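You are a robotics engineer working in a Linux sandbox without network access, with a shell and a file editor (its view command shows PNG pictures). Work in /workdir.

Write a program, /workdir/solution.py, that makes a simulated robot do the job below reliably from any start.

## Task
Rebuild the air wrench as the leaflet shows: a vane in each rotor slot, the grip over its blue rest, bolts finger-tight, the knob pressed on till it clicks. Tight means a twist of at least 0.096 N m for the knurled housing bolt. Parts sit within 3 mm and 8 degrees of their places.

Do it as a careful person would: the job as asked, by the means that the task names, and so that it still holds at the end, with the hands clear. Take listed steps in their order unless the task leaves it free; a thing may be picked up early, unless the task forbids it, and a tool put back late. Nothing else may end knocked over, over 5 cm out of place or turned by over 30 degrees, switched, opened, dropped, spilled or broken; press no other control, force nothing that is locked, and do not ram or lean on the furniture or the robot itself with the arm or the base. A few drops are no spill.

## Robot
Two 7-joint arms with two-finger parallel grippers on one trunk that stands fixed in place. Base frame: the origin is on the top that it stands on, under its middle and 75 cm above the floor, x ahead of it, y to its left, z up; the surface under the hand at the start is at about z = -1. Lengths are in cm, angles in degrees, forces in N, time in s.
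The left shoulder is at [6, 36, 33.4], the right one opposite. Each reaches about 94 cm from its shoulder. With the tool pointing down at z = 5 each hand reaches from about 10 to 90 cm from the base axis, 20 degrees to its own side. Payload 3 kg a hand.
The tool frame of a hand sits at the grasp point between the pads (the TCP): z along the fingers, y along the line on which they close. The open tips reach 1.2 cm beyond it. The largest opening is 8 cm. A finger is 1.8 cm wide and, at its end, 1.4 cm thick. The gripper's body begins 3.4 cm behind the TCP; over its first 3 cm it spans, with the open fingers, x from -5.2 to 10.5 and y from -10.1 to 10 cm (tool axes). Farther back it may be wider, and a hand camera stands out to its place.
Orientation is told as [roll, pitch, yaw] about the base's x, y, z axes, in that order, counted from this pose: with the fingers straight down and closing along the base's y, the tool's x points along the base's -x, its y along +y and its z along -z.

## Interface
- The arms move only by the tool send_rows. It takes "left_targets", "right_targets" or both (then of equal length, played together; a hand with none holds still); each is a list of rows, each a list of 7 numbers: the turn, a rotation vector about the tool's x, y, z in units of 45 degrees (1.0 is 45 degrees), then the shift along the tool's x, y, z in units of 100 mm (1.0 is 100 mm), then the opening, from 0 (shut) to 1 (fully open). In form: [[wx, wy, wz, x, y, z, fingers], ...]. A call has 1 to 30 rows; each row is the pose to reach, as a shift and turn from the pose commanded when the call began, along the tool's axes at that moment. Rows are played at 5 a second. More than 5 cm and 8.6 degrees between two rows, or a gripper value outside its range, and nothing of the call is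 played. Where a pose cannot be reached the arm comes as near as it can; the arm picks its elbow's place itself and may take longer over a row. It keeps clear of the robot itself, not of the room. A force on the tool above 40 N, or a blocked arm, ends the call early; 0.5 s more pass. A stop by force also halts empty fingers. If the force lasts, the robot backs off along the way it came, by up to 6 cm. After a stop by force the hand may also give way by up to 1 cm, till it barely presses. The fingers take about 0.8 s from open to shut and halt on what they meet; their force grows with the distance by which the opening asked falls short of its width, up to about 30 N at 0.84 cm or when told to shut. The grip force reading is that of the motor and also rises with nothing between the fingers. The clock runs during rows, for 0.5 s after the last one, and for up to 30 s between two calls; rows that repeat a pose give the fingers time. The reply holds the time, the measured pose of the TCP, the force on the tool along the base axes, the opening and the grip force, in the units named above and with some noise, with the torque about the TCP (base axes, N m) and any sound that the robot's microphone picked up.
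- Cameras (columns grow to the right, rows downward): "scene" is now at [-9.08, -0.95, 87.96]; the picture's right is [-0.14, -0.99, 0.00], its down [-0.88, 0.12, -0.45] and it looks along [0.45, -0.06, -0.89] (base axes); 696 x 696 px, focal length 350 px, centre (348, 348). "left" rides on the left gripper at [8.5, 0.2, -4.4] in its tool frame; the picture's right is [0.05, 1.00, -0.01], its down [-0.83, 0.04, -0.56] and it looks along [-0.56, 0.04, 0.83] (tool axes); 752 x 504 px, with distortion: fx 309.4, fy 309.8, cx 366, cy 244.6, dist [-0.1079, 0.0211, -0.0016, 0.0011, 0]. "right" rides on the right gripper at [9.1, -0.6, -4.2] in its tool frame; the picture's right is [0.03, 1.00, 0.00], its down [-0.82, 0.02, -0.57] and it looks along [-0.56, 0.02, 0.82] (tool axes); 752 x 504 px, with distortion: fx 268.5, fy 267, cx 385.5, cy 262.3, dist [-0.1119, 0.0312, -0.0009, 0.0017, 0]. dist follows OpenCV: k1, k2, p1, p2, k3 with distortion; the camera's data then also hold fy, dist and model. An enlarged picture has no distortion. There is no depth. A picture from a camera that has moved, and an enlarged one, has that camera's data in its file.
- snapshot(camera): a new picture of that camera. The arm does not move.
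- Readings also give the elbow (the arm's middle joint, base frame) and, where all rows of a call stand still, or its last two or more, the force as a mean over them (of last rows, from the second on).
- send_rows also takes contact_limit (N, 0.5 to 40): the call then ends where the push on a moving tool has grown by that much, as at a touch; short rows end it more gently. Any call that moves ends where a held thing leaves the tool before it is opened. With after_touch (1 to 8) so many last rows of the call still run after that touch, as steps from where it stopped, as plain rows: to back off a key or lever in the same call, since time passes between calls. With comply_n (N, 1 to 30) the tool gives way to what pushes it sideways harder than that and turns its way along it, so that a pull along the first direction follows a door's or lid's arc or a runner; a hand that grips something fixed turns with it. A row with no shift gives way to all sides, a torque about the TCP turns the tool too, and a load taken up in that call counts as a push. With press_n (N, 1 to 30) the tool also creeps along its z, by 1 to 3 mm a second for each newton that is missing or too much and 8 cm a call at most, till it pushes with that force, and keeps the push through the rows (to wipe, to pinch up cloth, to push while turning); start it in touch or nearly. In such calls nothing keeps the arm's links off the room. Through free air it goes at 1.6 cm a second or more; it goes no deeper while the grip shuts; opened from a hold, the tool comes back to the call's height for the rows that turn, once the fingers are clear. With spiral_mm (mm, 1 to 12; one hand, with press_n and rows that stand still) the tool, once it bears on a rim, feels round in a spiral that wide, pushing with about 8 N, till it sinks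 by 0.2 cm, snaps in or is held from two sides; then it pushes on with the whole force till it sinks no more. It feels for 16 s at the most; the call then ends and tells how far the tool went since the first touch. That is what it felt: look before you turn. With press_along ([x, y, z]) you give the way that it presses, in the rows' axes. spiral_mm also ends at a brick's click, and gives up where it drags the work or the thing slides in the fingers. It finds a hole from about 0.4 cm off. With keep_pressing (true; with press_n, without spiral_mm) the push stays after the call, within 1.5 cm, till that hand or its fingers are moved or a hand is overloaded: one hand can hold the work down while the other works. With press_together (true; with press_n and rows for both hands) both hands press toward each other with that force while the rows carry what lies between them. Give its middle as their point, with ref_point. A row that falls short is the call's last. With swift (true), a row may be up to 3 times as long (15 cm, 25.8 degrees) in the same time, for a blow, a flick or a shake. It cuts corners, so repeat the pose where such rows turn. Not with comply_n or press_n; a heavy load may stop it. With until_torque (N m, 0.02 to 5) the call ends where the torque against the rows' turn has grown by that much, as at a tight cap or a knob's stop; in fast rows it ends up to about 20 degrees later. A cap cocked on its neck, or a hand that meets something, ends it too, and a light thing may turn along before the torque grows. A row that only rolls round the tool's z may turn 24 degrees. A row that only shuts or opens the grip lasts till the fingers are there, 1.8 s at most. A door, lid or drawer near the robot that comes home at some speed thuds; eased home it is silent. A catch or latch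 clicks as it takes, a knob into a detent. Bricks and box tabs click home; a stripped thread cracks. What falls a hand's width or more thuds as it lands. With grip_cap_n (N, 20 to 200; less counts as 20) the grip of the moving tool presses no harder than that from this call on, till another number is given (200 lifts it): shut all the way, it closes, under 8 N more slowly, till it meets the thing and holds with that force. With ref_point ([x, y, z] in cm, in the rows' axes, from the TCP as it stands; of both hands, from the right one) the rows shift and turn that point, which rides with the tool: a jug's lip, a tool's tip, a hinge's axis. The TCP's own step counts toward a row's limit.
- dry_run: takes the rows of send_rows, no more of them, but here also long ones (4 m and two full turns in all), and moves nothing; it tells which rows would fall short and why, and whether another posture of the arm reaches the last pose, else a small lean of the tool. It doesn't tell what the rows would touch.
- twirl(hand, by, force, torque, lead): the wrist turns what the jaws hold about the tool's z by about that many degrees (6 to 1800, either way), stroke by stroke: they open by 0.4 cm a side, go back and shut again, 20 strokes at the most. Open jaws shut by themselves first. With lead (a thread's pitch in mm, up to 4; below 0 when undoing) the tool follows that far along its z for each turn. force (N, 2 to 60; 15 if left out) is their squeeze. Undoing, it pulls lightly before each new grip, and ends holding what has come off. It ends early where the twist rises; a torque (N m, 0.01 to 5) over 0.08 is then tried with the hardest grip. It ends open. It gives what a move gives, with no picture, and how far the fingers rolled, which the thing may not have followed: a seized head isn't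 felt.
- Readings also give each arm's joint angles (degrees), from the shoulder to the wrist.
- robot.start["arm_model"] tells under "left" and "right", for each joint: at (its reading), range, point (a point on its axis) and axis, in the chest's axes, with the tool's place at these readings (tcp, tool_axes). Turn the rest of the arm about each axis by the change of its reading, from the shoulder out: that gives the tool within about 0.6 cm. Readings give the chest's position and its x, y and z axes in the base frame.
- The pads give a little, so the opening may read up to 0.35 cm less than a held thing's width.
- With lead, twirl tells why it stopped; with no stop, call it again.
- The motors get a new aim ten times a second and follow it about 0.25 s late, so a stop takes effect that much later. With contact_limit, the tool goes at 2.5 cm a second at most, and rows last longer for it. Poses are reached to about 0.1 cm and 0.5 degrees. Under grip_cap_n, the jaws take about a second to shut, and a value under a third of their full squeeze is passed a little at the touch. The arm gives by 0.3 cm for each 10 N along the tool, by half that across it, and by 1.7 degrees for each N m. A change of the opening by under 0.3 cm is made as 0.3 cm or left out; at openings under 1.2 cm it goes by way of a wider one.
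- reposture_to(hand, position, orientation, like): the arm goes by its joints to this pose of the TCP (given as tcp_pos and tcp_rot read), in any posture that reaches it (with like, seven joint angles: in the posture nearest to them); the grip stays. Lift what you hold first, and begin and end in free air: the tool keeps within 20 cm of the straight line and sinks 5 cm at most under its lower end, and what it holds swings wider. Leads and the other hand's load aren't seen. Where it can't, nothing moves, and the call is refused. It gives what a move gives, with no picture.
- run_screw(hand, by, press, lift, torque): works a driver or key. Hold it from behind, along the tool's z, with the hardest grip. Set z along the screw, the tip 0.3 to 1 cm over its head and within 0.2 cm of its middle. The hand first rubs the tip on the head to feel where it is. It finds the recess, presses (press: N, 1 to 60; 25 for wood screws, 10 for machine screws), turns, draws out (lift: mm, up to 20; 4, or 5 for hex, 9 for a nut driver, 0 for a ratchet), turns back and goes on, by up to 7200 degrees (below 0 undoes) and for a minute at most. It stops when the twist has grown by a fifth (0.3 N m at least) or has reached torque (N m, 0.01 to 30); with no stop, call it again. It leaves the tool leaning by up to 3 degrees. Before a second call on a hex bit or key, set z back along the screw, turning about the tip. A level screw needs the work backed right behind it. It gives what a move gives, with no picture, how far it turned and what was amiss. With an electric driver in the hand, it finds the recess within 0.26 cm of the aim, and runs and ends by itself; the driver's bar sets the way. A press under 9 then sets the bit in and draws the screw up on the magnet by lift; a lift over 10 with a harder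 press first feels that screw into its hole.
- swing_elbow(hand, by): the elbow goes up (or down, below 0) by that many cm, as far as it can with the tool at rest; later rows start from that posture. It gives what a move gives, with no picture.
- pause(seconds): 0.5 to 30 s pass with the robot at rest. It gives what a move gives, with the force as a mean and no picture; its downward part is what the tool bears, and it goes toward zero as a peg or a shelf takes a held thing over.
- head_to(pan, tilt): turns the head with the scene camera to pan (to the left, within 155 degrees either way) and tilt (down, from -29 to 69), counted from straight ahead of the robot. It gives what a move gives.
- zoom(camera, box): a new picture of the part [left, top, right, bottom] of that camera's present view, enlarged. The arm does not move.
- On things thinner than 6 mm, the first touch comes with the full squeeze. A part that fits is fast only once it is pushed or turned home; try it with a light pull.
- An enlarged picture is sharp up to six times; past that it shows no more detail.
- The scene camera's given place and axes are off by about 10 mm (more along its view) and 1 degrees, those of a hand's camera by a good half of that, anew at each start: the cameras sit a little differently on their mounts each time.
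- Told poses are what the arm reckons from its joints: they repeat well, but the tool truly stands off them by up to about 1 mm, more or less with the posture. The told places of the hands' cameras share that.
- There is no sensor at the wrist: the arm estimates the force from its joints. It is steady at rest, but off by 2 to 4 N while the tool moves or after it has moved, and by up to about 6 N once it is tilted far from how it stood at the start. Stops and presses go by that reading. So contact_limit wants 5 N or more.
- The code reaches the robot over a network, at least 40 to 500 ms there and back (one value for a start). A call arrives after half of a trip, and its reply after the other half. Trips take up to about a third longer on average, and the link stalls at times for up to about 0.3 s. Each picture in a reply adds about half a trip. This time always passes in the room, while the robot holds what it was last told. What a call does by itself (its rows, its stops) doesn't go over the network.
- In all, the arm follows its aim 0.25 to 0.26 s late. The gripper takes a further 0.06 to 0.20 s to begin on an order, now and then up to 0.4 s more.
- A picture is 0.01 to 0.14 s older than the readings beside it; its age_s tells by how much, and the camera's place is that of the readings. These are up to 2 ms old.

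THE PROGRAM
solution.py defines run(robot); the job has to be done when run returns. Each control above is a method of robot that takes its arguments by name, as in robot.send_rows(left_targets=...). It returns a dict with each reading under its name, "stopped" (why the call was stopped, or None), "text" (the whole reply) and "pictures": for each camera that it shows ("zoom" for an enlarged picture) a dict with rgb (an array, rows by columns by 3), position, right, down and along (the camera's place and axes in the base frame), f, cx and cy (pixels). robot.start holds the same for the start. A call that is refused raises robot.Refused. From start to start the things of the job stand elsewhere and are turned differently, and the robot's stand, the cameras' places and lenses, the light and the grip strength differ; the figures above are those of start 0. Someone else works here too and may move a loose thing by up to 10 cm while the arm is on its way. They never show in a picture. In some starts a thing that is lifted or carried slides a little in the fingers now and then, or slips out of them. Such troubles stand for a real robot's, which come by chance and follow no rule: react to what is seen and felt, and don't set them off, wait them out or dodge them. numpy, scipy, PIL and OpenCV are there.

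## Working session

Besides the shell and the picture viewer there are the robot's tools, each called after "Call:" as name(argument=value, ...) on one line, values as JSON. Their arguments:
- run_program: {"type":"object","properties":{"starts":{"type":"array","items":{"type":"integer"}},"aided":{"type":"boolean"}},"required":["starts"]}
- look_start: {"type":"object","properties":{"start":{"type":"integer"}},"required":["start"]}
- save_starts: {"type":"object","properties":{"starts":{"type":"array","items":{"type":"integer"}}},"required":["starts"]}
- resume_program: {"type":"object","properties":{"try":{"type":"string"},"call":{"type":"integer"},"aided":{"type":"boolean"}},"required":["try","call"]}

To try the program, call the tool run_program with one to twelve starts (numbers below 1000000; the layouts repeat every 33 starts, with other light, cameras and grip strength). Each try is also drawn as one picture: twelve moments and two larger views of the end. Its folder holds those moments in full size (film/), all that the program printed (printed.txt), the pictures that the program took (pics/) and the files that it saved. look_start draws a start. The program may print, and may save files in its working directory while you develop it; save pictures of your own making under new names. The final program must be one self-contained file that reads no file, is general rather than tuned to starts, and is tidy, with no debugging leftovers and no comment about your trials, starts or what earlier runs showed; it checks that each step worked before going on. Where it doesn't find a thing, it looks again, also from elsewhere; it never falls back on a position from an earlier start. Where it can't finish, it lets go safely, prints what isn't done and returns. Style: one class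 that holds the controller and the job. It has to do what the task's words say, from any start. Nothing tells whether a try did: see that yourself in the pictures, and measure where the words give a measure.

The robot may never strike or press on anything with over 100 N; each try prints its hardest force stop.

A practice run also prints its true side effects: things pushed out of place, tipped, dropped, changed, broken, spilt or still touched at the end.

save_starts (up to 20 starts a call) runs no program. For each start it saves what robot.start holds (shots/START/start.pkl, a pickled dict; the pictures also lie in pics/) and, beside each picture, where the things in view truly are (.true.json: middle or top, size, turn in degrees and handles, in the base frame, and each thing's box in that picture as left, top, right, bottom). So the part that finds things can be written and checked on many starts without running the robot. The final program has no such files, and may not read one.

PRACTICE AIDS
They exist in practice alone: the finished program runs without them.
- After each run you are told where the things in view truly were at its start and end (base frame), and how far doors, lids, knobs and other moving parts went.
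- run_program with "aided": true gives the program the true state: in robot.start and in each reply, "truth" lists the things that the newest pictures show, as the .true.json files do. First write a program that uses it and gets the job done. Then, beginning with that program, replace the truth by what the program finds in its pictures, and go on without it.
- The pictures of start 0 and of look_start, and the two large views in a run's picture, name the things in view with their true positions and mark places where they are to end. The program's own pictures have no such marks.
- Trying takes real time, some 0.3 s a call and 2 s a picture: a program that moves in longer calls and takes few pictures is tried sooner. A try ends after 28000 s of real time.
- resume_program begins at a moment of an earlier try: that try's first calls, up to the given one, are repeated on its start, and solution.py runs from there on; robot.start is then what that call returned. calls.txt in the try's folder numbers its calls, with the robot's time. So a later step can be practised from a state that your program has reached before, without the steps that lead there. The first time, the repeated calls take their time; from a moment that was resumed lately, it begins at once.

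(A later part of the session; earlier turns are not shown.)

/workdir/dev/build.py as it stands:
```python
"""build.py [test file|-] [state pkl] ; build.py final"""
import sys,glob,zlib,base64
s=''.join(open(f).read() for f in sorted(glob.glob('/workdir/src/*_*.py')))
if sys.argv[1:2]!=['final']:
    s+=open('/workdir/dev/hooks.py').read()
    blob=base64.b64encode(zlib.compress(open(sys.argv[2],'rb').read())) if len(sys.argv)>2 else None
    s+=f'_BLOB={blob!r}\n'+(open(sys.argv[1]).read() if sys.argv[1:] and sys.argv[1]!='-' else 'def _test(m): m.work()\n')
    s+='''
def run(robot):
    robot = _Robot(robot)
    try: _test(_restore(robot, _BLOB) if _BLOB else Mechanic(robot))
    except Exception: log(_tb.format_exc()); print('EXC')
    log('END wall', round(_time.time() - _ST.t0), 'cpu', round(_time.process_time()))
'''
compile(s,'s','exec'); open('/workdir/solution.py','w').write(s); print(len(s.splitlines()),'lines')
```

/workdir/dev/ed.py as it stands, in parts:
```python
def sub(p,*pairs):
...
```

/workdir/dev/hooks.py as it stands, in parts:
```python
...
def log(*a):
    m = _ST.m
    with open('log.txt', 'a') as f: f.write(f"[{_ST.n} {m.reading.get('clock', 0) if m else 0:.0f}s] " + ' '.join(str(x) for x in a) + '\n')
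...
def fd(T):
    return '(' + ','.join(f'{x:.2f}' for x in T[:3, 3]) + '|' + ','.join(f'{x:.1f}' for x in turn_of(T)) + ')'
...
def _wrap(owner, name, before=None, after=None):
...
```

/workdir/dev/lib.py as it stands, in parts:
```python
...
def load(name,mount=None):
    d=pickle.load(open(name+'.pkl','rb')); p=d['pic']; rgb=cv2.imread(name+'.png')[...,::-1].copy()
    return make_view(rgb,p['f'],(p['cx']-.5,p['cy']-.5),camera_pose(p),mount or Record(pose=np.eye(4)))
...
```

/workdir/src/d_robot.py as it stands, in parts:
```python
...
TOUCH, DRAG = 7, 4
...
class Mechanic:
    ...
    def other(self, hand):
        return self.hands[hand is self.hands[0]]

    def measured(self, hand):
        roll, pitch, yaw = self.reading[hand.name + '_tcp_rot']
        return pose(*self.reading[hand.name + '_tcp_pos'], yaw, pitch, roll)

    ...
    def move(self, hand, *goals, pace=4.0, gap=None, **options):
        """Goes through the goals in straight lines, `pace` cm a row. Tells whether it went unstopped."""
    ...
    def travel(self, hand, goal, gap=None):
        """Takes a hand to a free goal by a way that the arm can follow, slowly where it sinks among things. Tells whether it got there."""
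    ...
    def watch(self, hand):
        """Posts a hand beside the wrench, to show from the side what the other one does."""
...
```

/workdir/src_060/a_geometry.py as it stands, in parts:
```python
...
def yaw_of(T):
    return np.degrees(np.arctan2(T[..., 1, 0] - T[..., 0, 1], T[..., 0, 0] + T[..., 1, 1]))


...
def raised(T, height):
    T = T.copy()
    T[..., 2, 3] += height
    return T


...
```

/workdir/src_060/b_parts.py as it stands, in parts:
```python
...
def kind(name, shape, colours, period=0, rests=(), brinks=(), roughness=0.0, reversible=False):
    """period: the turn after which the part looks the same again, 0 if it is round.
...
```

```bash
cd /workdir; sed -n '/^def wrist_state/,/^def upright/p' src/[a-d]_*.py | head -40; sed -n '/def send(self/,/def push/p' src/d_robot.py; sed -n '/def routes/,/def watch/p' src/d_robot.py
```

```text
def wrist_state(hand, H):
    """How far the wrist is from the shoulder, how far it is bent back, and the yaw that the last joint has in mid-range."""
    flange, wrist, slope = wrist_of(hand, H)
    bend = slope - np.degrees(np.arcsin(0.999 * (H[..., :3, 2] * unit(flange * (1, 1, 0))).sum(-1))) - 78
    return norm(wrist, axis=-1), bend, np.degrees(np.arctan2(flange[..., 1], flange[..., 0])) - 45 * hand.side


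def strain(hand, H):
    """How awkward poses are for an arm; infinite where they are out of its reach."""
    span, bend, easy_yaw = wrist_state(hand, H)
    swing = abs(wrap(yaw_of(H) - easy_yaw))
    cost = (swing / 135) ** 4 + (span - np.clip(span, 28, 64)) ** 2 / 25 + (lean_of(H) / 28) ** 2 + np.clip(bend - 10, 0, 45) ** 2 / 300
    room = norm((H[..., :3, 3] + 24 * H[..., :3, 2] - hand.shoulder * (1, -1, 1))[..., :2], axis=-1)
    cost += np.maximum(27 - room, 0) / 3
    return np.where((span > 22.3) & (span < 70.5) & (swing < 156) & (room > 14), cost, np.inf)


# ---------------------------------------------------------------- heights over the bench

MAP_CORNER, MAP_CELL, MAP_SIZE = np.array([-20, -90]), 0.15, (720, 1200)
MARGINS = 0, 0.4, 0.9, 1.6
WALL = 99


def map_cells(points):
    cells = np.clip((points[..., :2] - MAP_CORNER) / MAP_CELL, 0, np.array(MAP_SIZE) - 1).astype(int)
    return cells[..., 0], cells[..., 1]


def stamp(heights, points):
    np.maximum.at(heights, map_cells(points), points[:, 2])


def shortfall(heights, poses, points):
    """By how much each pose has to rise before all its points are above the map."""
    P = apply(poses, points)
    return (heights[map_cells(P)] - P[..., 2]).max(-1)


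def arm_shortfall(heights, hand, poses, swell=1.3):
    def send(self, hand, poses, **options):
        self.reading = self.robot.send_rows(**self.rows(hand, poses), **options)
        hand.aim = self.measured(hand) if self.reading['stopped'] else poses[-1]
        hand.post = None
        self.clicked |= any(sound in str(self.reading.get('heard')) for sound in ('snap', 'click'))

    def move(self, hand, *goals, pace=4.0, gap=None, **options):
        """Goes through the goals in straight lines, `pace` cm a row. Tells whether it went unstopped."""
        hand.gap = hand.gap if gap is None else min(gap, 8.0)
        poses, at = [], hand.aim
        for goal in goals:
            step = inv(at) @ goal
            count = int(max(norm(step[:3, 3]) / pace, norm(turn_of(step)) / min(8, 4 * pace))) + 1
            poses += [between(at, goal, (k + 1) / count) for k in range(count)]
            at = goal
        poses.append(at)
        for chunk in np.array_split(poses, len(poses) // 21 + 1):
            self.send(hand, chunk, **options)
            now = self.measured(hand)
            lag = inv(hand.aim) @ now
            if self.reading['stopped'] or 'leant on' in self.reading['text'] or norm(lag[:3, 3]) > 0.8 or norm(turn_of(lag)) > 3:
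                hand.aim = now
                return False
        hand.aim = between(hand.aim, now, 0.5 if norm(lag[:3, 3]) < 0.2 else 1)
        return True

    def steady(self, hand, goal, tip):
        """Brings the hand to the goal so that a point that it carries is exactly in place.

        The arm leaves out very small steps, so it is sent a little away and back.
        """
        self.move(hand, goal, pace=1)
        for allowed in np.linspace(0.025, 0.06, 8):
            if miss(self.measured(hand), goal, tip) < allowed:
                break
            self.move(hand, pose(0.2, 0.2, 0.3) @ goal @ pose(yaw=0.8, pitch=0.8, roll=0.8), goal)

    def push(self, hand, goal, force, step=0.2, wiggles=(), beyond=0.0):
    def routes(self, hand, start, goal, relief, load=None):
        """Lists of waypoints that go up, over or round all that is in the way, and down; the best first."""
        ends = []
        for H in (start, goal):
            x, y = H[:2, 3] - hand.shoulder[:2]
            about = wrist_state(hand, H)[2] + (H is hand.aim) * hand.side * (self.reading[hand.name + '_joint angles'][6] + 45) / 2
            ends.append([np.hypot(x, y), np.degrees(np.arctan2(y, x)), about + wrap(yaw_of(H) - about),
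                         *turn_of(H @ pose(yaw=-yaw_of(H)))])
        bulk = [finger_points(1, 4.5, 8), PALM_POINTS]
        if load:
            bulk.append(apply(load.pose, load.part.kind.shape.skin))
        bulk, share = thinned(np.vstack(bulk), 1.1), np.linspace(0, 1, 41)
        things = np.where(relief[-1] < WALL, relief[-1], self.bench)
        radius, bearing = np.linspace(*ends, len(share)).T[:2]
        round_base = hand.shoulder[:2] + np.transpose(polar(radius, bearing))
        stride = 4 if norm(goal[:2, 3] - start[:2, 3]) + abs(ends[1][2] - ends[0][2]) / 5 > 40 else 8
        routes = []
        for turning in (share, 2 * share, 2 * share - 1, 3 * share - 1):
            arc = np.array([twist((0, 0, 0), lean) @ pose(yaw=yaw) for _, _, yaw, *lean
                            in ends[0] + np.outer(np.clip(turning, 0, 1), np.subtract(ends[1], ends[0]))])
            for bulge in ((0, 0), (10, 0), (20, 0), (-10, 0), (0, -8 * hand.side), (0, 8 * hand.side)):
                arc[:, :2, 3], arc[:, 2, 3] = round_base + np.outer(np.sin(np.pi * share), bulge), 0
                walled = shortfall(relief[-1], arc, bulk) > WALL / 2
                needed = shortfall(things, arc, bulk) + (1.5 + load.sag if load else 2.5)
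                needed = np.maximum(needed, 10 + arm_shortfall(things, hand, raised(arc, 10)))
                needed[[0, -1]] = np.maximum(needed[[0, -1]], (start[2, 3], goal[2, 3]))
                needed = maximum_filter1d(needed, 2 * stride - 1)
                arc[:, 2, 3] = np.minimum(np.maximum.accumulate(needed), np.maximum.accumulate(needed[::-1])[::-1])
                cost = (norm(np.diff(arc[:, :3, 3], axis=0), axis=1).sum() / 10 + arc[:, 2, 3].mean() / 5 + 3 * walled.sum()
                        + np.minimum(strain(hand, arc), 60).mean() + abs(turning - share).max() / 3)
                routes.append((cost, [*arc[::stride].copy(), goal]))
        return [waypoints for _, waypoints in sorted(routes, key=lambda route: route[0])]

    def in_reach(self, hand, poses):
        return 'every row is in reach' in self.robot.dry_run(**self.rows(hand, poses))['text']

    def travel(self, hand, goal, gap=None):
        """Takes a hand to a free goal by a way that the arm can follow, slowly where it sinks among things. Tells whether it got there."""
        load = hand.load
        relief = self.relief([load and load.part])
        if max(shortfall(relief[0], goal, PALM_POINTS), arm_shortfall(relief[0], hand, goal, 1)) > 0:
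            return False
        for *waypoints, _ in self.routes(hand, hand.aim, goal, relief, load)[:3]:
            if self.in_reach(hand, [*waypoints, goal]):
                if gap not in (None, hand.gap):
                    self.move(hand, waypoints[0])
                among = max(waypoints[-1][2, 3] - goal[2, 3] - (1 if load else 2), 0)
                arrived = self.move(hand, waypoints[0], *waypoints, waypoints[-1], raised(goal, among), gap=gap, pace=3.5 if load else 4.5)
                arrived = arrived and (not among or self.move(hand, goal, pace=0.7))
                if load:
                    self.check_grip(hand)
                return arrived
        return False

    def park(self, hand, unwind=False):
        """Takes a hand out of the way of the other one. To unwind is to take an easy posture there."""
        goal = pose(*hand.shoulder[:2] + polar(47, self.parking * hand.side), 40, (self.parking - 20) * hand.side)
        if not ((hand.post == 'parked' and not unwind) or self.travel(hand, goal, gap=None if hand.load else 8)) or unwind:
            self.move(hand, raised(hand.aim, max(0, 36 - hand.aim[2, 3])))
            self.reading = self.robot.reposture_to(hand=hand.name, position=goal[:3, 3].tolist(), orientation=[0, 0, float(yaw_of(goal))],
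                                                   like=[-self.parking, -10, 0, 120, 0, 65, -20])
            hand.aim = self.measured(hand)
        hand.post = 'parked'

    # ------------------------------------------------------------ looking

    def photo(self, hand, points):
        """An enlarged picture from a hand's camera that takes in the points."""
        lens = hand.lens
        q = apply(inv(self.measured(hand) @ hand.bracket @ hand.mount.pose), points)
        rays = np.clip(q[:, :2] / np.maximum(q[:, 2:], 0.5), -1.2, 1.2)
        r2 = (rays ** 2).sum(1, keepdims=True)
        k1, k2 = lens.get('dist', (0, 0))[:2]
        uv = lens['f'] * rays * (1 + k1 * r2 + k2 * r2 ** 2) + (lens['cx'], lens['cy'])
        full = np.array(lens['rgb'].shape[1::-1])
        uv = np.clip(uv, 0, full)
        size = full * np.clip(1.1 * (np.ptp(uv, axis=0) / full).max(), 1 / 6, 0.8)
        corner = np.clip((uv.min(0) + uv.max(0) - size) / 2, 0, full - size)
        picture = self.robot.zoom(camera=hand.name, box=[int(c) for c in (*corner, *corner + size)])['pictures']['zoom']
        scale = min(1.0, 55 * q[:, 2].mean() / picture['f'])
        rgb = cv2.resize(picture['rgb'], None, fx=scale, fy=scale, interpolation=cv2.INTER_AREA)
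        centre = scale * picture['cx'] - 0.5, scale * picture['cy'] - 0.5
        return make_view(rgb, scale * picture['f'], centre, camera_pose(picture), hand.mount)

    def overview(self):
        """A sharp picture of the whole bench, from a hand held high over its middle."""
        for hand in self.hands:
            self.park(hand)
        if not self.travel(self.lookout, self.viewpoint(self.lookout, (43, 0, 0), 0, 74, 72)):
            raise LookupError('the hand did not get up over the bench')
        tiles = [self.photo(self.lookout, lattice((x - 10, x + 10), (y - 17, y + 17), 0))
                 for x in range(7, 62, 18) for y in range(-51, 52, 34)]
        self.park(self.lookout)
        return stitch(tiles, 1100)

    def viewpoint(self, hand, point, yaw, slope, distance, tilt=None):
        """The pose from which a hand's camera looks down at a point, along that yaw and slope."""
        H = pose(yaw=yaw, pitch=slope - 56 if tilt is None else tilt)
        H[:3, 3] = point - distance * pose(yaw=yaw, pitch=slope)[:3, 0] - H[:3, :3] @ hand.bracket[:3, 3]
        return H

    def go_to_first(self, hand, poses):
        """Takes an empty hand to the first of the poses that is free and in reach."""
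        relief = self.relief()
        return any(np.isfinite(strain(hand, H)) and max(hand_shortfalls(relief, H, 8)[-1], arm_shortfall(relief[0], hand, H)) < 0
                   and self.travel(hand, H, gap=8) for H in poses)

    def watch(self, hand):
```

```bash
cd /workdir; cat > solution.py <<'E'
import numpy as np
from scipy.spatial.transform import Rotation as R
R0 = np.diag([-1., 1, -1])
def run(robot):
    S = dict(r=robot.start); h = 'left'
    def show(tag):
        r = S['r']; print(tag, r['clock'], r[h+'_tcp_pos'], r[h+'_tcp_rot'], [round(a) for a in r[h+'_joint angles']], r[h+'_ft_force'], r.get('fingers rolled'), r.get('strokes'), str(r['stopped'])[:55])
    def go(pos, rot, n=None, gap=0.3):
        r = S['r']; A = R.from_euler('xyz', r[h+'_tcp_rot'], degrees=True).as_matrix() @ R0; B = R.from_euler('xyz', rot, degrees=True).as_matrix() @ R0
        w = R.from_matrix(A.T @ B).as_rotvec(degrees=True); d = A.T @ (np.array(pos) - r[h+'_tcp_pos'])
        n = int(max(np.linalg.norm(w) / 8, np.linalg.norm(d) / 0.6)) + 1
        S['r'] = robot.send_rows(left_targets=[[*(w / 45 * min(k, n) / n), *(d / 10 * min(k, n) / n), gap] for k in range(1, n + 2)])
    P = np.array([34.14, 2.25, 15.28]); rot = [0, 0, -36]
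    go(P + (0, 0, 8), rot); show('up')
    try: S['r'] = robot.swing_elbow(hand=h, by=3); show('elbow')
    except robot.Refused as e: print(e)
    q = S['r'][h+'_joint angles']
    S['r'] = robot.reposture_to(hand=h, position=(P + (0, 0, 8)).tolist(), orientation=rot, like=[q[0] + q[2], q[1], 0, *q[3:]]); show('repost')
    for k in range(4):
        go(P + (0, 0, 3), rot); go(P, rot); go(P, rot); show('down')
        S['r'] = robot.twirl(hand=h, by=600, force=15, lead=0.8); show('twirl')
        go(np.array(S['r'][h+'_tcp_pos']) + (0, 0, 3), S['r'][h+'_tcp_rot'])
E
```

```text
(no output)
```

Call:
resume_program(try="060_start1002", call=1327)

```text
start 1002: the program ran to its end; ended at 2359 s after 23 calls; force stops 0; side effects: none; picture: runs/062_start1002/film.png
truly, at the start (base frame, cm): motor bearing middle [43.5, 26.5, -0.2], turned 65.0 degrees; brass front plate middle [15.5, 18.9, -0.2], turned -81.0 degrees; slotted rotor middle [47.6, 8.7, 3.5], turned -80.0 degrees; dark motor cylinder middle [38.2, 21.0, 1.6], turned -154.0 degrees; silver rear plate middle [59.1, -25.3, 0.2], turned 70.0 degrees; motor bearing middle [30.3, 20.4, -0.2], turned 156.0 degrees; teal wrench housing middle [37.2, -18.7, 2.7], turned -73.0 degrees; black back cover middle [34.8, 38.2, 0.7], turned 34.0 degrees; knurled housing bolt middle [23.7, -22.1, 4.3], turned -96.0 degrees; knurled housing bolt middle [23.3, -26.1, 4.3], turned -96.0 degrees; knurled housing bolt middle [22.9, -30.1, 4.3], turned -96.0 degrees; red power knob middle [44.3, 30.7, 0.2], turned -103.0 degrees; leaflet middle [66.3, 8.2, 13.0], turned -97.0 degrees
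truly, at the end (base frame, cm): teal wrench housing middle [37.6, 6.4, 8.8], turned -96.0 degrees; black back cover middle [36.9, -0.1, 13.4], turned -96.0 degrees; knurled housing bolt middle [36.6, -3.3, 9.6], turned -44.0 degrees; knurled housing bolt middle [40.2, 1.7, 9.6], turned -132.0 degrees; knurled housing bolt middle [34.1, 2.3, 9.6], turned 10.0 degrees; red power knob middle [44.3, 30.7, 0.2], turned -103.0 degrees; leaflet middle [66.3, 8.2, 13.0], turned -97.0 degrees
up 2127.1 [34.15, 2.27, 23.25] [0.0, 0.2, -35.9] [-71, 19, 121, 145, -22, 47, 31] [-0.5, -1.5, -1.0] None None None
elbow 2128.2 [34.14, 2.27, 23.23] [0.0, 0.2, -35.9] [-80, 15, 130, 146, -16, 46, 26] [-2.2, -1.7, -1.2] None None None
repost 2132.8 [34.15, 2.25, 23.27] [-0.1, 0.0, -35.9] [48, -10, 2, 146, 1, 44, 14] [-2.5, -1.0, -0.6] None None None
down 2138.6 [34.12, 2.28, 15.27] [0.3, 0.3, -36.4] [47, 1, 3, 149, 0, 31, 14] [-0.8, -0.2, 2.5] None None None
twirl 2182.5 [34.13, 2.27, 15.16] [0.1, 0.6, -98.3] [35, 1, 15, 149, -2, 31, -47] [-1.7, -4.3, -2.0] 394.0 6 it turns too hard, or the strokes slip, at about 0.29 N
down 2189.6 [34.21, 2.25, 15.22] [0.0, 0.1, -36.1] [32, 1, 18, 149, 0, 30, 14] [-0.4, -2.2, 0.5] None None None
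twirl 2254.0 [34.12, 2.29, 15.15] [0.1, 0.0, -94.4] [27, 1, 23, 149, -1, 30, -44] [-1.0, -2.7, -1.3] 600.0 9 None
down 2261.0 [34.13, 2.26, 15.3] [0.1, -0.1, -35.9] [24, 0, 26, 149, -1, 30, 15] [-0.2, -2.7, 0.0] None None None
twirl 2325.1 [34.11, 2.28, 15.17] [0.1, -0.1, -103.5] [24, 1, 26, 149, 0, 30, -53] [-1.4, -2.9, -1.3] 489.0 10 None
down 2332.6 [34.11, 2.24, 15.25] [0.3, 0.2, -36.1] [21, 1, 29, 149, -1, 31, 15] [-2.4, -2.0, 2.5] None None None
twirl 2356.7 [34.07, 2.26, 15.3] [0.0, 0.1, -170.2] [20, 0, 30, 149, -1, 30, -120] [-1.5, -2.6, 1.4] 85.0 4 it turns too hard, or the strokes slip, at about 0.29 N
```

```bash
cd /workdir; python3 - <<'E'
s=open('solution.py').read()
a=s.index("    try: S['r'] = robot.swing_elbow")
s=s[:a]+'''    for j3, rot in ((42, [0, 0, -36]), (-42, [0, 0, -36]), (42, [0, 0, 144])):
        q = S['r'][h+'_joint angles']
        S['r'] = robot.reposture_to(hand=h, position=(P + (0, 0, 8)).tolist(), orientation=rot, like=[q[0] + q[2] - j3, q[1], j3, *q[3:]]); show('repost')
        go(P + (0, 0, 3), rot); go(P, rot); go(P, rot); show('down')
        S['r'] = robot.twirl(hand=h, by=600, force=15, lead=0.8); show('twirl')
        go(np.array(S['r'][h+'_tcp_pos']) + (0, 0, 8), S['r'][h+'_tcp_rot']); show('up')
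'''
open('solution.py','w').write(s)
E
```

```text
(no output)
```

Call:
resume_program(try="060_start1002", call=1327)

```text
start 1002: the program ran to its end; ended at 2324 s after 19 calls; force stops 0; side effects: none; picture: runs/063_start1002/film.png
truly, at the start (base frame, cm): motor bearing middle [43.5, 26.5, -0.2], turned 65.0 degrees; brass front plate middle [15.5, 18.9, -0.2], turned -81.0 degrees; slotted rotor middle [47.6, 8.7, 3.5], turned -80.0 degrees; dark motor cylinder middle [38.2, 21.0, 1.6], turned -154.0 degrees; silver rear plate middle [59.1, -25.3, 0.2], turned 70.0 degrees; motor bearing middle [30.3, 20.4, -0.2], turned 156.0 degrees; teal wrench housing middle [37.2, -18.7, 2.7], turned -73.0 degrees; black back cover middle [34.8, 38.2, 0.7], turned 34.0 degrees; knurled housing bolt middle [23.7, -22.1, 4.3], turned -96.0 degrees; knurled housing bolt middle [23.3, -26.1, 4.3], turned -96.0 degrees; knurled housing bolt middle [22.9, -30.1, 4.3], turned -96.0 degrees; red power knob middle [44.3, 30.7, 0.2], turned -103.0 degrees; leaflet middle [66.3, 8.2, 13.0], turned -97.0 degrees
truly, at the end (base frame, cm): teal wrench housing middle [37.6, 6.4, 8.8], turned -96.0 degrees; black back cover middle [36.9, -0.1, 13.4], turned -96.0 degrees; knurled housing bolt middle [36.6, -3.3, 9.6], turned -45.0 degrees; knurled housing bolt middle [40.2, 1.7, 9.6], turned -132.0 degrees; knurled housing bolt middle [34.1, 2.3, 9.6], turned 18.0 degrees; red power knob middle [44.3, 30.7, 0.2], turned -103.0 degrees; leaflet middle [66.3, 8.2, 13.0], turned -97.0 degrees
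up 2127.1 [34.15, 2.27, 23.25] [0.0, 0.2, -35.9] [-71, 19, 121, 145, -22, 47, 31] [-0.5, -1.5, -1.0] None None None
repost 2131.1 [34.17, 2.29, 23.27] [-0.2, 0.0, -35.9] [34, -10, 16, 146, 4, 44, 11] [0.3, -1.6, -0.3] None None None
down 2136.5 [34.11, 2.23, 15.28] [0.1, -0.4, -35.9] [33, 0, 17, 149, -1, 30, 15] [-0.5, -1.6, -0.2] None None None
twirl 2180.7 [34.12, 2.32, 15.16] [0.0, 0.0, -97.2] [28, 1, 22, 149, -1, 30, -47] [-0.4, -2.3, -1.9] 408.0 6 it turns too hard, or the strokes slip, at about 0.27 N
up 2184.3 [34.15, 2.31, 23.15] [0.0, 0.0, -97.2] [30, -11, 21, 146, 6, 44, -51] [-1.9, -2.5, -3.2] None None None
repost 2186.6 [34.18, 2.25, 23.3] [0.1, -0.2, -35.8] [34, -10, 16, 146, 4, 44, 11] [-1.4, -2.3, -0.3] None None None
down 2192.0 [34.17, 2.26, 15.3] [0.1, -0.1, -35.9] [33, 1, 17, 149, 0, 30, 15] [-2.1, -2.5, -1.5] None None None
twirl 2251.6 [34.14, 2.29, 15.15] [0.1, 0.1, -143.7] [28, 1, 22, 149, -1, 30, -93] [-2.0, -3.8, 1.0] 280.0 9 it turns too hard, or the strokes slip, at about 0.19 N
up 2255.2 [34.17, 2.27, 23.17] [0.1, 0.1, -143.7] [29, -11, 21, 146, 5, 44, -98] [-3.6, -1.0, -0.5] None None None
repost 2257.6 [34.14, 2.27, 23.24] [0.0, -0.1, 144.0] [58, -10, -8, 146, -2, 44, -164] [0.1, -2.4, 2.0] None None None
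down 2263.2 [34.16, 2.24, 15.29] [-0.2, 0.2, 143.8] [58, 1, -7, 149, 0, 30, -166] [0.8, -1.3, -0.3] None None None
twirl 2320.1 [34.14, 2.32, 15.16] [0.2, -0.9, -95.8] [36, 0, 14, 150, 1, 29, -46] [-0.8, -3.5, 1.3] 600.0 7 None
up 2323.7 [34.07, 2.32, 23.14] [0.2, -0.9, -95.8] [36, -11, 14, 147, 5, 43, -49] [-2.7, -2.5, -0.8] None None None
```

```bash
cd /workdir/dev; sed -n '/    def show/,/def insert/p' ../src/e_job.py; sed -n '/def measured/,/def rows/p' ../src/d_robot.py; cat > e36.py <<'E'
from ed import sub
sub('d', """            self.reading = self.robot.reposture_to(hand=hand.name, position=goal[:3, 3].tolist(), orientation=[0, 0, float(yaw_of(goal))],
                                                   like=[-self.parking, -10, 0, 120, 0, 65, -20])
            hand.aim = self.measured(hand)
""", """            self.reposture(hand, goal, [-self.parking, -10, 0, 120, 0, 65, -20])
""", """    def park(self, hand, unwind=False):
""", '''    def reposture(self, hand, H, joints):
        turn = Rotation.from_matrix(H[:3, :3]).as_euler('xyz', degrees=True)
        self.reading = self.robot.reposture_to(hand=hand.name, position=H[:3, 3].tolist(), orientation=turn.tolist(), like=joints)
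        hand.aim = self.measured(hand)

    def untwist(self, hand, most=55):
        """Sets back the first and third joints. While the upper arm stands upright they drift apart, and the arm then jerks."""
        first, second, third, *others = self.reading[hand.name + '_joint angles']
        H = hand.aim
        if abs(third) > most and abs(second) < 20 and self.move(hand, raised(H, 6), pace=1.5):
            self.reposture(hand, raised(H, 6), [first + third, 0, 0, *others])
            self.move(hand, H, pace=0.7)

    def park(self, hand, unwind=False):
''')
sub('e', """        if not self.travel(hand, raised(H, 3), gap=2.4) or not self.move(hand, H, pace=0.5, contact_limit=TOUCH):
            raise LookupError('the fingers did not get to the bolt')
""", """        if not self.travel(hand, raised(H, 3), gap=2.4):
            raise LookupError('the hand did not get over the bolt')
        self.untwist(hand, 30)
        if not self.move(hand, H, pace=0.5, contact_limit=TOUCH):
            raise LookupError('the fingers did not get round the bolt')
""", """            self.move(hand, raised(H, 0.5), pace=2)
""", """            self.untwist(hand)
            self.move(hand, raised(H, 0.5), pace=2)
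""")
sub('h', "#MORE", """def _q(s, h): return [round(a) for a in s.reading[h.name + '_joint angles'][:3]]
_wrap(Mechanic, 'untwist', before=lambda s, h, *a: (_ST.n, _q(s, h), h.aim), after=lambda r, b, s, h, *a: log('JOINTS' if b[0] == _ST.n else 'UNTWIST', h.name, a, b[1], _q(s, h), fd(inv(b[2]) @ s.measured(h))))
#MORE""", "'gap', out.get(h + '_finger_gap'),", "'gap', out.get(h + '_finger_gap'), *(['q', [round(a) for a in out[h + '_joint angles'][:3]]] if name == 'twirl' or 'passed its' in str(out['stopped']) else []),")
E
```

```text
    def show(self, hand, H):
        """Brings a part over the wrench and measures it. A thin one is turned so that the cameras see it from two sides."""
        pivot = pose(*(H @ hand.load.pose)[:3, 3])
        poses = [pivot @ pose(yaw=a) @ inv(pivot) @ H for a in ((0, 25, -25, 50, -50) if hand.load.part.kind in THIN else (0,))]
        poses.sort(key=lambda T: strain(hand, T) + 8 * (T[:2, 0] @ polar(1, 110 * hand.side)) ** 4 + norm(T - H) / 2)
        if not any(self.travel(hand, T) for T in poses):
            raise LookupError(f'the arm did not get to the wrench with the {hand.load.part.kind.name}')
        self.watch(self.other(hand))
        self.measure_load(hand, afresh=True)

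    def insert(self, way):
    def measured(self, hand):
        roll, pitch, yaw = self.reading[hand.name + '_tcp_rot']
        return pose(*self.reading[hand.name + '_tcp_pos'], yaw, pitch, roll)

    def rows(self, hand, poses):
```

```bash
cd /workdir/dev; cat >> e36.py <<'E'
sub('e', """with the {hand.load.part.kind.name}')
        self.watch(self.other(hand))
""", """with the {hand.load.part.kind.name}')
        self.untwist(hand)
        self.watch(self.other(hand))
""")
E
python3 e36.py; sed -n '/def measure_load/,/def show/p' ../src/e_job.py | head -8; python3 build.py -; cp -r ../src ../src_064
```

```text
    def measure_load(self, hand, afresh=False):
        """Finds how the part lies in the hand, and tells whether it has stayed as it was."""
        self.check_grip(hand)
        load, part = hand.load, hand.load.part
        part.pose, part.buried = self.measured(hand) @ load.pose, -np.inf
        views, hiders, H = self.look_at_work(hand, part)
        part.pose, pinch = H @ load.pose, H @ pose(*apply(load.pose, load.grip.at))
        starts = [pinch @ pose(x, 0, z, pitch=turn) @ inv(pinch) @ part.pose for x, z, turn in SLIDES]
2343 lines
```

Call:
run_program(starts=[661,664,669,671,672,673,674,678,679,685])

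```text
start 661: the program ran to its end; ended at 4376 s after 1965 calls; force stops 0; side effects: none; picture: runs/064_start661/film.png
truly, at the start (base frame, cm): motor bearing middle [30.3, -10.4, -0.3], turned -54.0 degrees; brass front plate middle [41.6, 20.3, -0.3], turned 170.0 degrees; slotted rotor middle [7.1, -15.0, 3.3], turned -62.0 degrees; dark motor cylinder middle [30.5, 41.0, 1.5], turned 57.0 degrees; silver rear plate middle [45.8, 26.2, 0.1], turned -166.0 degrees; motor bearing middle [14.5, -2.1, -0.3], turned 107.0 degrees; teal wrench housing middle [35.7, -25.5, 2.6], turned -93.0 degrees; black back cover middle [19.4, -42.7, 0.6], turned 41.0 degrees; knurled housing bolt middle [24.2, -26.4, 4.2], turned -97.0 degrees; knurled housing bolt middle [23.7, -30.3, 4.2], turned -97.0 degrees; knurled housing bolt middle [23.3, -34.3, 4.2], turned -97.0 degrees; red power knob middle [44.2, -6.4, 0.1], turned -109.0 degrees; leaflet middle [62.2, -0.4, 13.6], turned -100.0 degrees
truly, at the end (base frame, cm): silver rear plate middle [37.8, -4.3, 11.1], turned -98.0 degrees; teal wrench housing middle [38.5, 1.9, 8.7], turned -97.0 degrees; black back cover middle [37.5, -4.0, 13.3], turned 143.0 degrees; knurled housing bolt middle [37.4, -7.8, 9.5], turned -31.0 degrees; knurled housing bolt middle [41.1, -2.9, 9.5], turned -107.0 degrees; knurled housing bolt middle [35.0, -2.1, 9.5], turned 21.0 degrees; red power knob middle [37.8, -4.3, 14.4], turned -35.0 degrees

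start 664: the program ran to its end; ended at 2836 s after 1469 calls; force stops 0; side effects: none; picture: runs/064_start664/film.png
truly, at the start (base frame, cm): motor bearing middle [19.6, 14.8, 0.0], turned 13.0 degrees; brass front plate middle [33.3, 29.9, 0.0], turned 168.0 degrees; slotted rotor middle [47.7, -23.1, 3.6], turned 26.0 degrees; dark motor cylinder middle [19.0, 27.3, 1.8], turned 43.0 degrees; silver rear plate middle [44.6, -3.5, 0.4], turned 34.0 degrees; motor bearing middle [45.7, 9.3, 0.0], turned 80.0 degrees; teal wrench housing middle [37.7, -35.3, 2.9], turned -55.0 degrees; black back cover middle [47.2, -12.6, 0.9], turned 175.0 degrees; knurled housing bolt middle [25.0, -34.5, 4.5], turned -87.0 degrees; knurled housing bolt middle [25.3, -38.5, 4.5], turned -87.0 degrees; knurled housing bolt middle [25.5, -42.5, 4.5], turned -87.0 degrees; red power knob middle [39.8, 13.1, 0.4], turned 165.0 degrees; leaflet middle [60.8, 6.5, 12.5], turned -85.0 degrees
truly, at the end (base frame, cm): brass front plate middle [34.4, -10.3, 5.8], turned -86.0 degrees; slotted rotor middle [34.4, -10.3, 8.0], turned 33.0 degrees; silver rear plate middle [34.4, -10.3, 11.4], turned -86.0 degrees; motor bearing middle [34.4, -10.3, 5.0], turned -38.0 degrees; teal wrench housing middle [34.0, -4.1, 9.0], turned -86.0 degrees; black back cover middle [34.5, -10.8, 13.6], turned -87.0 degrees; knurled housing bolt middle [34.7, -13.9, 9.8], turned -78.0 degrees; knurled housing bolt middle [37.4, -8.4, 9.8], turned -86.0 degrees; knurled housing bolt middle [31.3, -8.7, 9.8], turned -65.0 degrees; red power knob middle [34.5, -10.4, 14.7], turned 178.0 degrees

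start 669: the program ran to its end; ended at 2863 s after 1530 calls; force stops 0; side effects: none; picture: runs/064_start669/film.png
truly, at the start (base frame, cm): motor bearing middle [43.6, 7.7, 0.4], turned -83.0 degrees; brass front plate middle [43.3, -0.8, 0.4], turned 132.0 degrees; slotted rotor middle [20.7, -31.2, 4.0], turned 125.0 degrees; dark motor cylinder middle [35.8, 16.0, 2.2], turned 59.0 degrees; silver rear plate middle [23.5, 7.5, 0.8], turned 115.0 degrees; motor bearing middle [10.7, 18.0, 0.4], turned 148.0 degrees; teal wrench housing middle [45.9, -43.2, 3.3], turned -48.0 degrees; black back cover middle [49.3, -22.2, 1.3], turned -29.0 degrees; knurled housing bolt middle [29.6, -44.4, 4.9], turned -83.0 degrees; knurled housing bolt middle [30.1, -48.4, 4.9], turned -83.0 degrees; knurled housing bolt middle [30.5, -52.3, 4.9], turned -83.0 degrees; red power knob middle [39.9, 21.8, 0.8], turned 160.0 degrees; leaflet middle [65.2, -13.7, 13.8], turned -86.0 degrees
truly, at the end (base frame, cm): motor bearing middle [37.6, -19.7, 5.4], turned -120.0 degrees; brass front plate middle [37.6, -19.7, 6.2], turned -83.0 degrees; dark motor cylinder middle [37.6, -19.7, 8.8], turned -84.0 degrees; teal wrench housing middle [36.9, -13.5, 9.4], turned -83.0 degrees; black back cover middle [38.0, -19.5, 14.0], turned 37.0 degrees; knurled housing bolt middle [38.0, -23.2, 10.2], turned 41.0 degrees; knurled housing bolt middle [40.4, -17.6, 10.2], turned 13.0 degrees; knurled housing bolt middle [34.3, -18.3, 10.2], turned -48.0 degrees; red power knob middle [37.6, -19.7, 15.1], turned 127.0 degrees

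start 671: the program ran to its end; ended at 2946 s after 1723 calls; force stops 1, the hardest at 40 N; side effects: none; picture: runs/064_start671/film.png
truly, at the start (base frame, cm): motor bearing middle [32.6, 33.7, -0.1], turned -116.0 degrees; brass front plate middle [38.2, 23.0, -0.1], turned -178.0 degrees; slotted rotor middle [29.4, -14.9, 3.5], turned 7.0 degrees; dark motor cylinder middle [48.0, 20.8, 1.7], turned 113.0 degrees; silver rear plate middle [55.9, -25.2, 0.3], turned 114.0 degrees; motor bearing middle [44.4, 35.7, -0.1], turned 109.0 degrees; teal wrench housing middle [40.4, -31.2, 2.2], turned 88.0 degrees; black back cover middle [25.6, 42.6, 0.8], turned 51.0 degrees; knurled housing bolt middle [23.8, -20.4, 4.4], turned -93.0 degrees; knurled housing bolt middle [23.6, -24.4, 4.4], turned -93.0 degrees; knurled housing bolt middle [23.4, -28.4, 4.4], turned -93.0 degrees; red power knob middle [29.8, 24.0, 0.3], turned 95.0 degrees; leaflet middle [65.6, 9.8, 12.8], turned -94.0 degrees
truly, at the end (base frame, cm): motor bearing middle [35.7, 2.7, 4.9], turned -157.0 degrees; brass front plate middle [35.8, 2.7, 5.7], turned -93.0 degrees; dark motor cylinder middle [35.8, 2.7, 8.3], turned -94.0 degrees; motor bearing middle [35.8, 2.7, 11.7], turned 63.0 degrees; teal wrench housing middle [36.0, 8.9, 8.9], turned -92.0 degrees; black back cover middle [35.7, 2.3, 13.5], turned -92.0 degrees; knurled housing bolt middle [35.6, -0.8, 9.7], turned -92.0 degrees; knurled housing bolt middle [38.9, 4.4, 9.7], turned -91.0 degrees; knurled housing bolt middle [32.7, 4.6, 9.7], turned 9.0 degrees; red power knob middle [35.7, 2.7, 14.6], turned 121.0 degrees

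start 672: the program ran to its end; ended at 3248 s after 1518 calls; force stops 0; side effects: none; picture: runs/064_start672/film.png
truly, at the start (base frame, cm): motor bearing middle [43.5, 26.5, -0.2], turned 65.0 degrees; brass front plate middle [15.5, 18.9, -0.2], turned -81.0 degrees; slotted rotor middle [47.6, 8.7, 3.5], turned -80.0 degrees; dark motor cylinder middle [38.2, 21.0, 1.6], turned -154.0 degrees; silver rear plate middle [59.1, -25.3, 0.2], turned 70.0 degrees; motor bearing middle [30.3, 20.4, -0.2], turned 156.0 degrees; teal wrench housing middle [37.2, -18.7, 2.7], turned -73.0 degrees; black back cover middle [34.8, 38.2, 0.7], turned 34.0 degrees; knurled housing bolt middle [23.7, -22.1, 4.3], turned -96.0 degrees; knurled housing bolt middle [23.3, -26.1, 4.3], turned -96.0 degrees; knurled housing bolt middle [22.9, -30.1, 4.3], turned -96.0 degrees; red power knob middle [44.3, 30.7, 0.2], turned -103.0 degrees; leaflet middle [66.3, 8.2, 13.0], turned -97.0 degrees
truly, at the end (base frame, cm): motor bearing middle [37.0, 0.2, 11.6], turned 22.0 degrees; slotted rotor middle [37.0, 0.2, 7.9], turned -94.0 degrees; dark motor cylinder middle [37.0, 0.2, 8.2], turned -96.0 degrees; teal wrench housing middle [37.7, 6.3, 8.8], turned -96.0 degrees; black back cover middle [37.0, -0.2, 13.4], turned -96.0 degrees; knurled housing bolt middle [36.6, -3.3, 9.6], turned -87.0 degrees; knurled housing bolt middle [40.2, 1.7, 9.6], turned -124.0 degrees; knurled housing bolt middle [34.1, 2.3, 9.6], turned 21.0 degrees; red power knob middle [37.0, 0.2, 14.5], turned -170.0 degrees

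start 673: the program ran to its end; ended at 2949 s after 1731 calls; force stops 0; side effects: none; picture: runs/064_start673/film.png
truly, at the start (base frame, cm): motor bearing middle [15.8, 13.5, -0.5], turned -97.0 degrees; dowel pin middle [27.5, -35.1, 2.4], turned -87.0 degrees; brass front plate middle [46.5, 6.3, -0.5], turned -143.0 degrees; slotted rotor middle [48.0, -15.1, 3.2], turned 64.0 degrees; dark motor cylinder middle [43.0, 32.2, 1.3], turned -117.0 degrees; rotor vane middle [24.8, 0.1, 1.8], turned 3.0 degrees; rotor vane middle [25.0, -3.4, 1.8], turned 3.0 degrees; rotor vane middle [25.1, -6.9, 1.8], turned 3.0 degrees; rotor vane middle [25.3, -10.4, 1.8], turned 3.0 degrees; rotor vane middle [25.5, -13.9, 1.8], turned 3.0 degrees; rotor vane middle [25.7, -17.3, 1.8], turned 3.0 degrees; silver rear plate middle [32.3, 7.4, -0.1], turned -49.0 degrees; motor bearing middle [41.7, 10.1, -0.5], turned -131.0 degrees; teal wrench housing middle [42.0, -36.1, 2.4], turned -96.0 degrees; black back cover middle [54.1, -44.0, 0.4], turned 85.0 degrees; knurled housing bolt middle [27.8, -39.1, 4.0], turned -87.0 degrees
truly, at the end (base frame, cm): brass front plate middle [37.6, -15.0, 5.3], turned -88.0 degrees; slotted rotor middle [37.6, -15.0, 7.6], turned 81.0 degrees; dark motor cylinder middle [37.6, -15.0, 7.9], turned -88.0 degrees; motor bearing middle [37.6, -15.0, 4.5], turned -171.0 degrees; teal wrench housing middle [37.3, -8.8, 8.5], turned -87.0 degrees; black back cover middle [37.2, -14.8, 13.1], turned 153.0 degrees; knurled housing bolt middle [37.7, -18.6, 9.3], turned 45.0 degrees; knurled housing bolt middle [40.5, -13.1, 9.3], turned 126.0 degrees; knurled housing bolt middle [34.4, -13.4, 9.3], turned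 -74.0 degrees; red power knob middle [37.6, -15.0, 14.2], turned -150.0 degrees

start 674: the program ran to its end; ended at 3282 s after 1716 calls; force stops 0; side effects: none; picture: runs/064_start674/film.png
truly, at the start (base frame, cm): motor bearing middle [29.6, 16.4, -0.2], turned 175.0 degrees; brass front plate middle [17.6, -2.2, -0.2], turned -64.0 degrees; slotted rotor middle [30.8, -5.8, 3.4], turned 125.0 degrees; dark motor cylinder middle [41.9, 17.4, 1.6], turned 29.0 degrees; silver rear plate middle [63.9, -26.7, 0.2], turned 63.0 degrees; motor bearing middle [13.0, 21.5, -0.2], turned -121.0 degrees; teal wrench housing middle [34.2, -27.3, 2.7], turned -103.0 degrees; black back cover middle [41.2, 42.6, 0.7], turned -48.0 degrees; knurled housing bolt middle [24.7, -29.8, 4.3], turned -95.0 degrees; knurled housing bolt middle [24.4, -33.8, 4.3], turned -95.0 degrees; knurled housing bolt middle [24.1, -37.8, 4.3], turned -95.0 degrees; red power knob middle [49.9, 27.1, 0.2], turned -20.0 degrees; leaflet middle [58.0, -0.5, 12.0], turned -98.0 degrees
truly, at the end (base frame, cm): dark motor cylinder middle [37.5, -7.2, 8.2], turned -95.0 degrees; teal wrench housing middle [38.0, -1.1, 8.8], turned -95.0 degrees; black back cover middle [37.5, -7.7, 13.4], turned -95.0 degrees; knurled housing bolt middle [37.2, -10.7, 9.6], turned -47.0 degrees; knurled housing bolt middle [40.7, -5.7, 9.6], turned -103.0 degrees; knurled housing bolt middle [34.6, -5.2, 9.6], turned -10.0 degrees; red power knob middle [37.5, -7.2, 14.5], turned -65.0 degrees

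start 678: the program ran to its end; ended at 4014 s after 2028 calls; force stops 0; side effects: none; picture: runs/064_start678/film.png
truly, at the start (base frame, cm): motor bearing middle [20.8, 25.6, 0.0], turned -46.0 degrees; brass front plate middle [41.0, 16.9, 0.0], turned -102.0 degrees; slotted rotor middle [37.2, -10.0, 1.6], turned -60.0 degrees; dark motor cylinder middle [44.2, 28.3, 1.8], turned -62.0 degrees; silver rear plate middle [47.1, 6.6, 0.4], turned 11.0 degrees; motor bearing middle [39.8, 42.9, 0.0], turned 17.0 degrees; teal wrench housing middle [38.4, -21.8, 2.9], turned -92.0 degrees; black back cover middle [61.7, -22.7, 0.9], turned 147.0 degrees; knurled housing bolt middle [26.4, -23.1, 4.5], turned -91.0 degrees; knurled housing bolt middle [26.3, -27.1, 4.5], turned -91.0 degrees; knurled housing bolt middle [26.2, -31.1, 4.5], turned -91.0 degrees; red power knob middle [31.1, 0.4, 0.4], turned -17.0 degrees; leaflet middle [65.1, 6.5, 13.0], turned -97.0 degrees
truly, at the end (base frame, cm): brass front plate middle [37.7, 0.3, 5.8], turned -91.0 degrees; slotted rotor middle [37.7, 0.2, 8.1], turned 144.0 degrees; dark motor cylinder middle [37.7, 0.2, 8.4], turned -92.0 degrees; silver rear plate middle [37.7, 0.2, 11.4], turned -91.0 degrees; motor bearing middle [37.8, 0.2, 11.8], turned -44.0 degrees; teal wrench housing middle [37.9, 6.4, 9.0], turned -92.0 degrees; black back cover middle [37.3, 0.5, 13.6], turned 148.0 degrees; knurled housing bolt middle [37.6, -3.3, 9.8], turned -55.0 degrees; knurled housing bolt middle [40.8, 2.0, 9.8], turned -102.0 degrees; knurled housing bolt middle [34.7, 2.1, 9.8], turned 26.0 degrees; red power knob middle [37.7, 0.3, 14.7], turned 61.0 degrees

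start 679: the program ran to its end; ended at 3323 s after 1664 calls; force stops 0; side effects: none; picture: runs/064_start679/film.png
truly, at the start (base frame, cm): motor bearing middle [30.5, 7.9, 0.2], turned 31.0 degrees; brass front plate middle [48.5, 31.0, 0.2], turned -45.0 degrees; dark motor cylinder middle [13.5, 17.5, 2.0], turned -51.0 degrees; silver rear plate middle [9.4, -6.8, 0.6], turned 148.0 degrees; motor bearing middle [25.0, 16.1, 0.2], turned -142.0 degrees; teal wrench housing middle [32.6, -35.5, 2.6], turned -85.0 degrees; black back cover middle [42.9, -35.9, 1.1], turned -84.0 degrees; knurled housing bolt middle [26.2, -33.8, 4.7], turned -86.0 degrees; knurled housing bolt middle [26.5, -37.7, 4.7], turned -86.0 degrees; knurled housing bolt middle [26.8, -41.7, 4.7], turned -86.0 degrees; red power knob middle [38.2, 6.8, 0.6], turned -85.0 degrees; leaflet middle [58.0, -2.5, 14.1], turned -77.0 degrees
truly, at the end (base frame, cm): brass front plate middle [35.3, -9.4, 6.0], turned -86.0 degrees; teal wrench housing middle [34.8, -3.3, 9.2], turned -86.0 degrees; black back cover middle [35.3, -9.9, 13.8], turned -86.0 degrees; knurled housing bolt middle [35.5, -13.0, 10.0], turned -79.0 degrees; knurled housing bolt middle [38.2, -7.4, 10.0], turned -102.0 degrees; knurled housing bolt middle [32.1, -7.9, 10.0], turned -79.0 degrees; red power knob middle [35.3, -9.5, 14.9], turned 139.0 degrees

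start 685: the program ran to its end; ended at 2919 s after 1585 calls; force stops 0; side effects: none; picture: runs/064_start685/film.png
truly, at the start (base frame, cm): motor bearing middle [14.4, 13.3, -0.3], turned 107.0 degrees; brass front plate middle [51.5, 38.1, -0.3], turned -96.0 degrees; slotted rotor middle [9.9, -19.2, 3.4], turned 138.0 degrees; dark motor cylinder middle [16.2, 3.4, 1.5], turned -26.0 degrees; silver rear plate middle [56.2, -29.5, 0.1], turned -118.0 degrees; motor bearing middle [41.6, 34.1, -0.3], turned -1.0 degrees; teal wrench housing middle [40.1, -21.6, 2.6], turned -100.0 degrees; black back cover middle [47.7, 2.0, 0.6], turned 39.0 degrees; knurled housing bolt middle [25.8, -24.0, 4.2], turned -92.0 degrees; knurled housing bolt middle [25.6, -28.0, 4.2], turned -92.0 degrees; knurled housing bolt middle [25.5, -32.0, 4.2], turned -92.0 degrees; red power knob middle [30.6, 20.5, 0.1], turned -126.0 degrees; leaflet middle [64.6, 1.3, 11.9], turned -99.0 degrees
truly, at the end (base frame, cm): brass front plate middle [37.5, -0.9, 5.5], turned -92.0 degrees; silver rear plate middle [37.5, -0.9, 11.1], turned -93.0 degrees; motor bearing middle [37.5, -0.9, 11.5], turned -46.0 degrees; teal wrench housing middle [37.7, 5.3, 8.7], turned -91.0 degrees; black back cover middle [37.9, -0.7, 13.3], turned 28.0 degrees; knurled housing bolt middle [37.4, -4.4, 9.5], turned -51.0 degrees; knurled housing bolt middle [40.7, 0.8, 9.5], turned -103.0 degrees; knurled housing bolt middle [34.5, 1.0, 9.5], turned 26.0 degrees; red power knob middle [37.5, -0.9, 14.5], turned -157.0 degrees
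```

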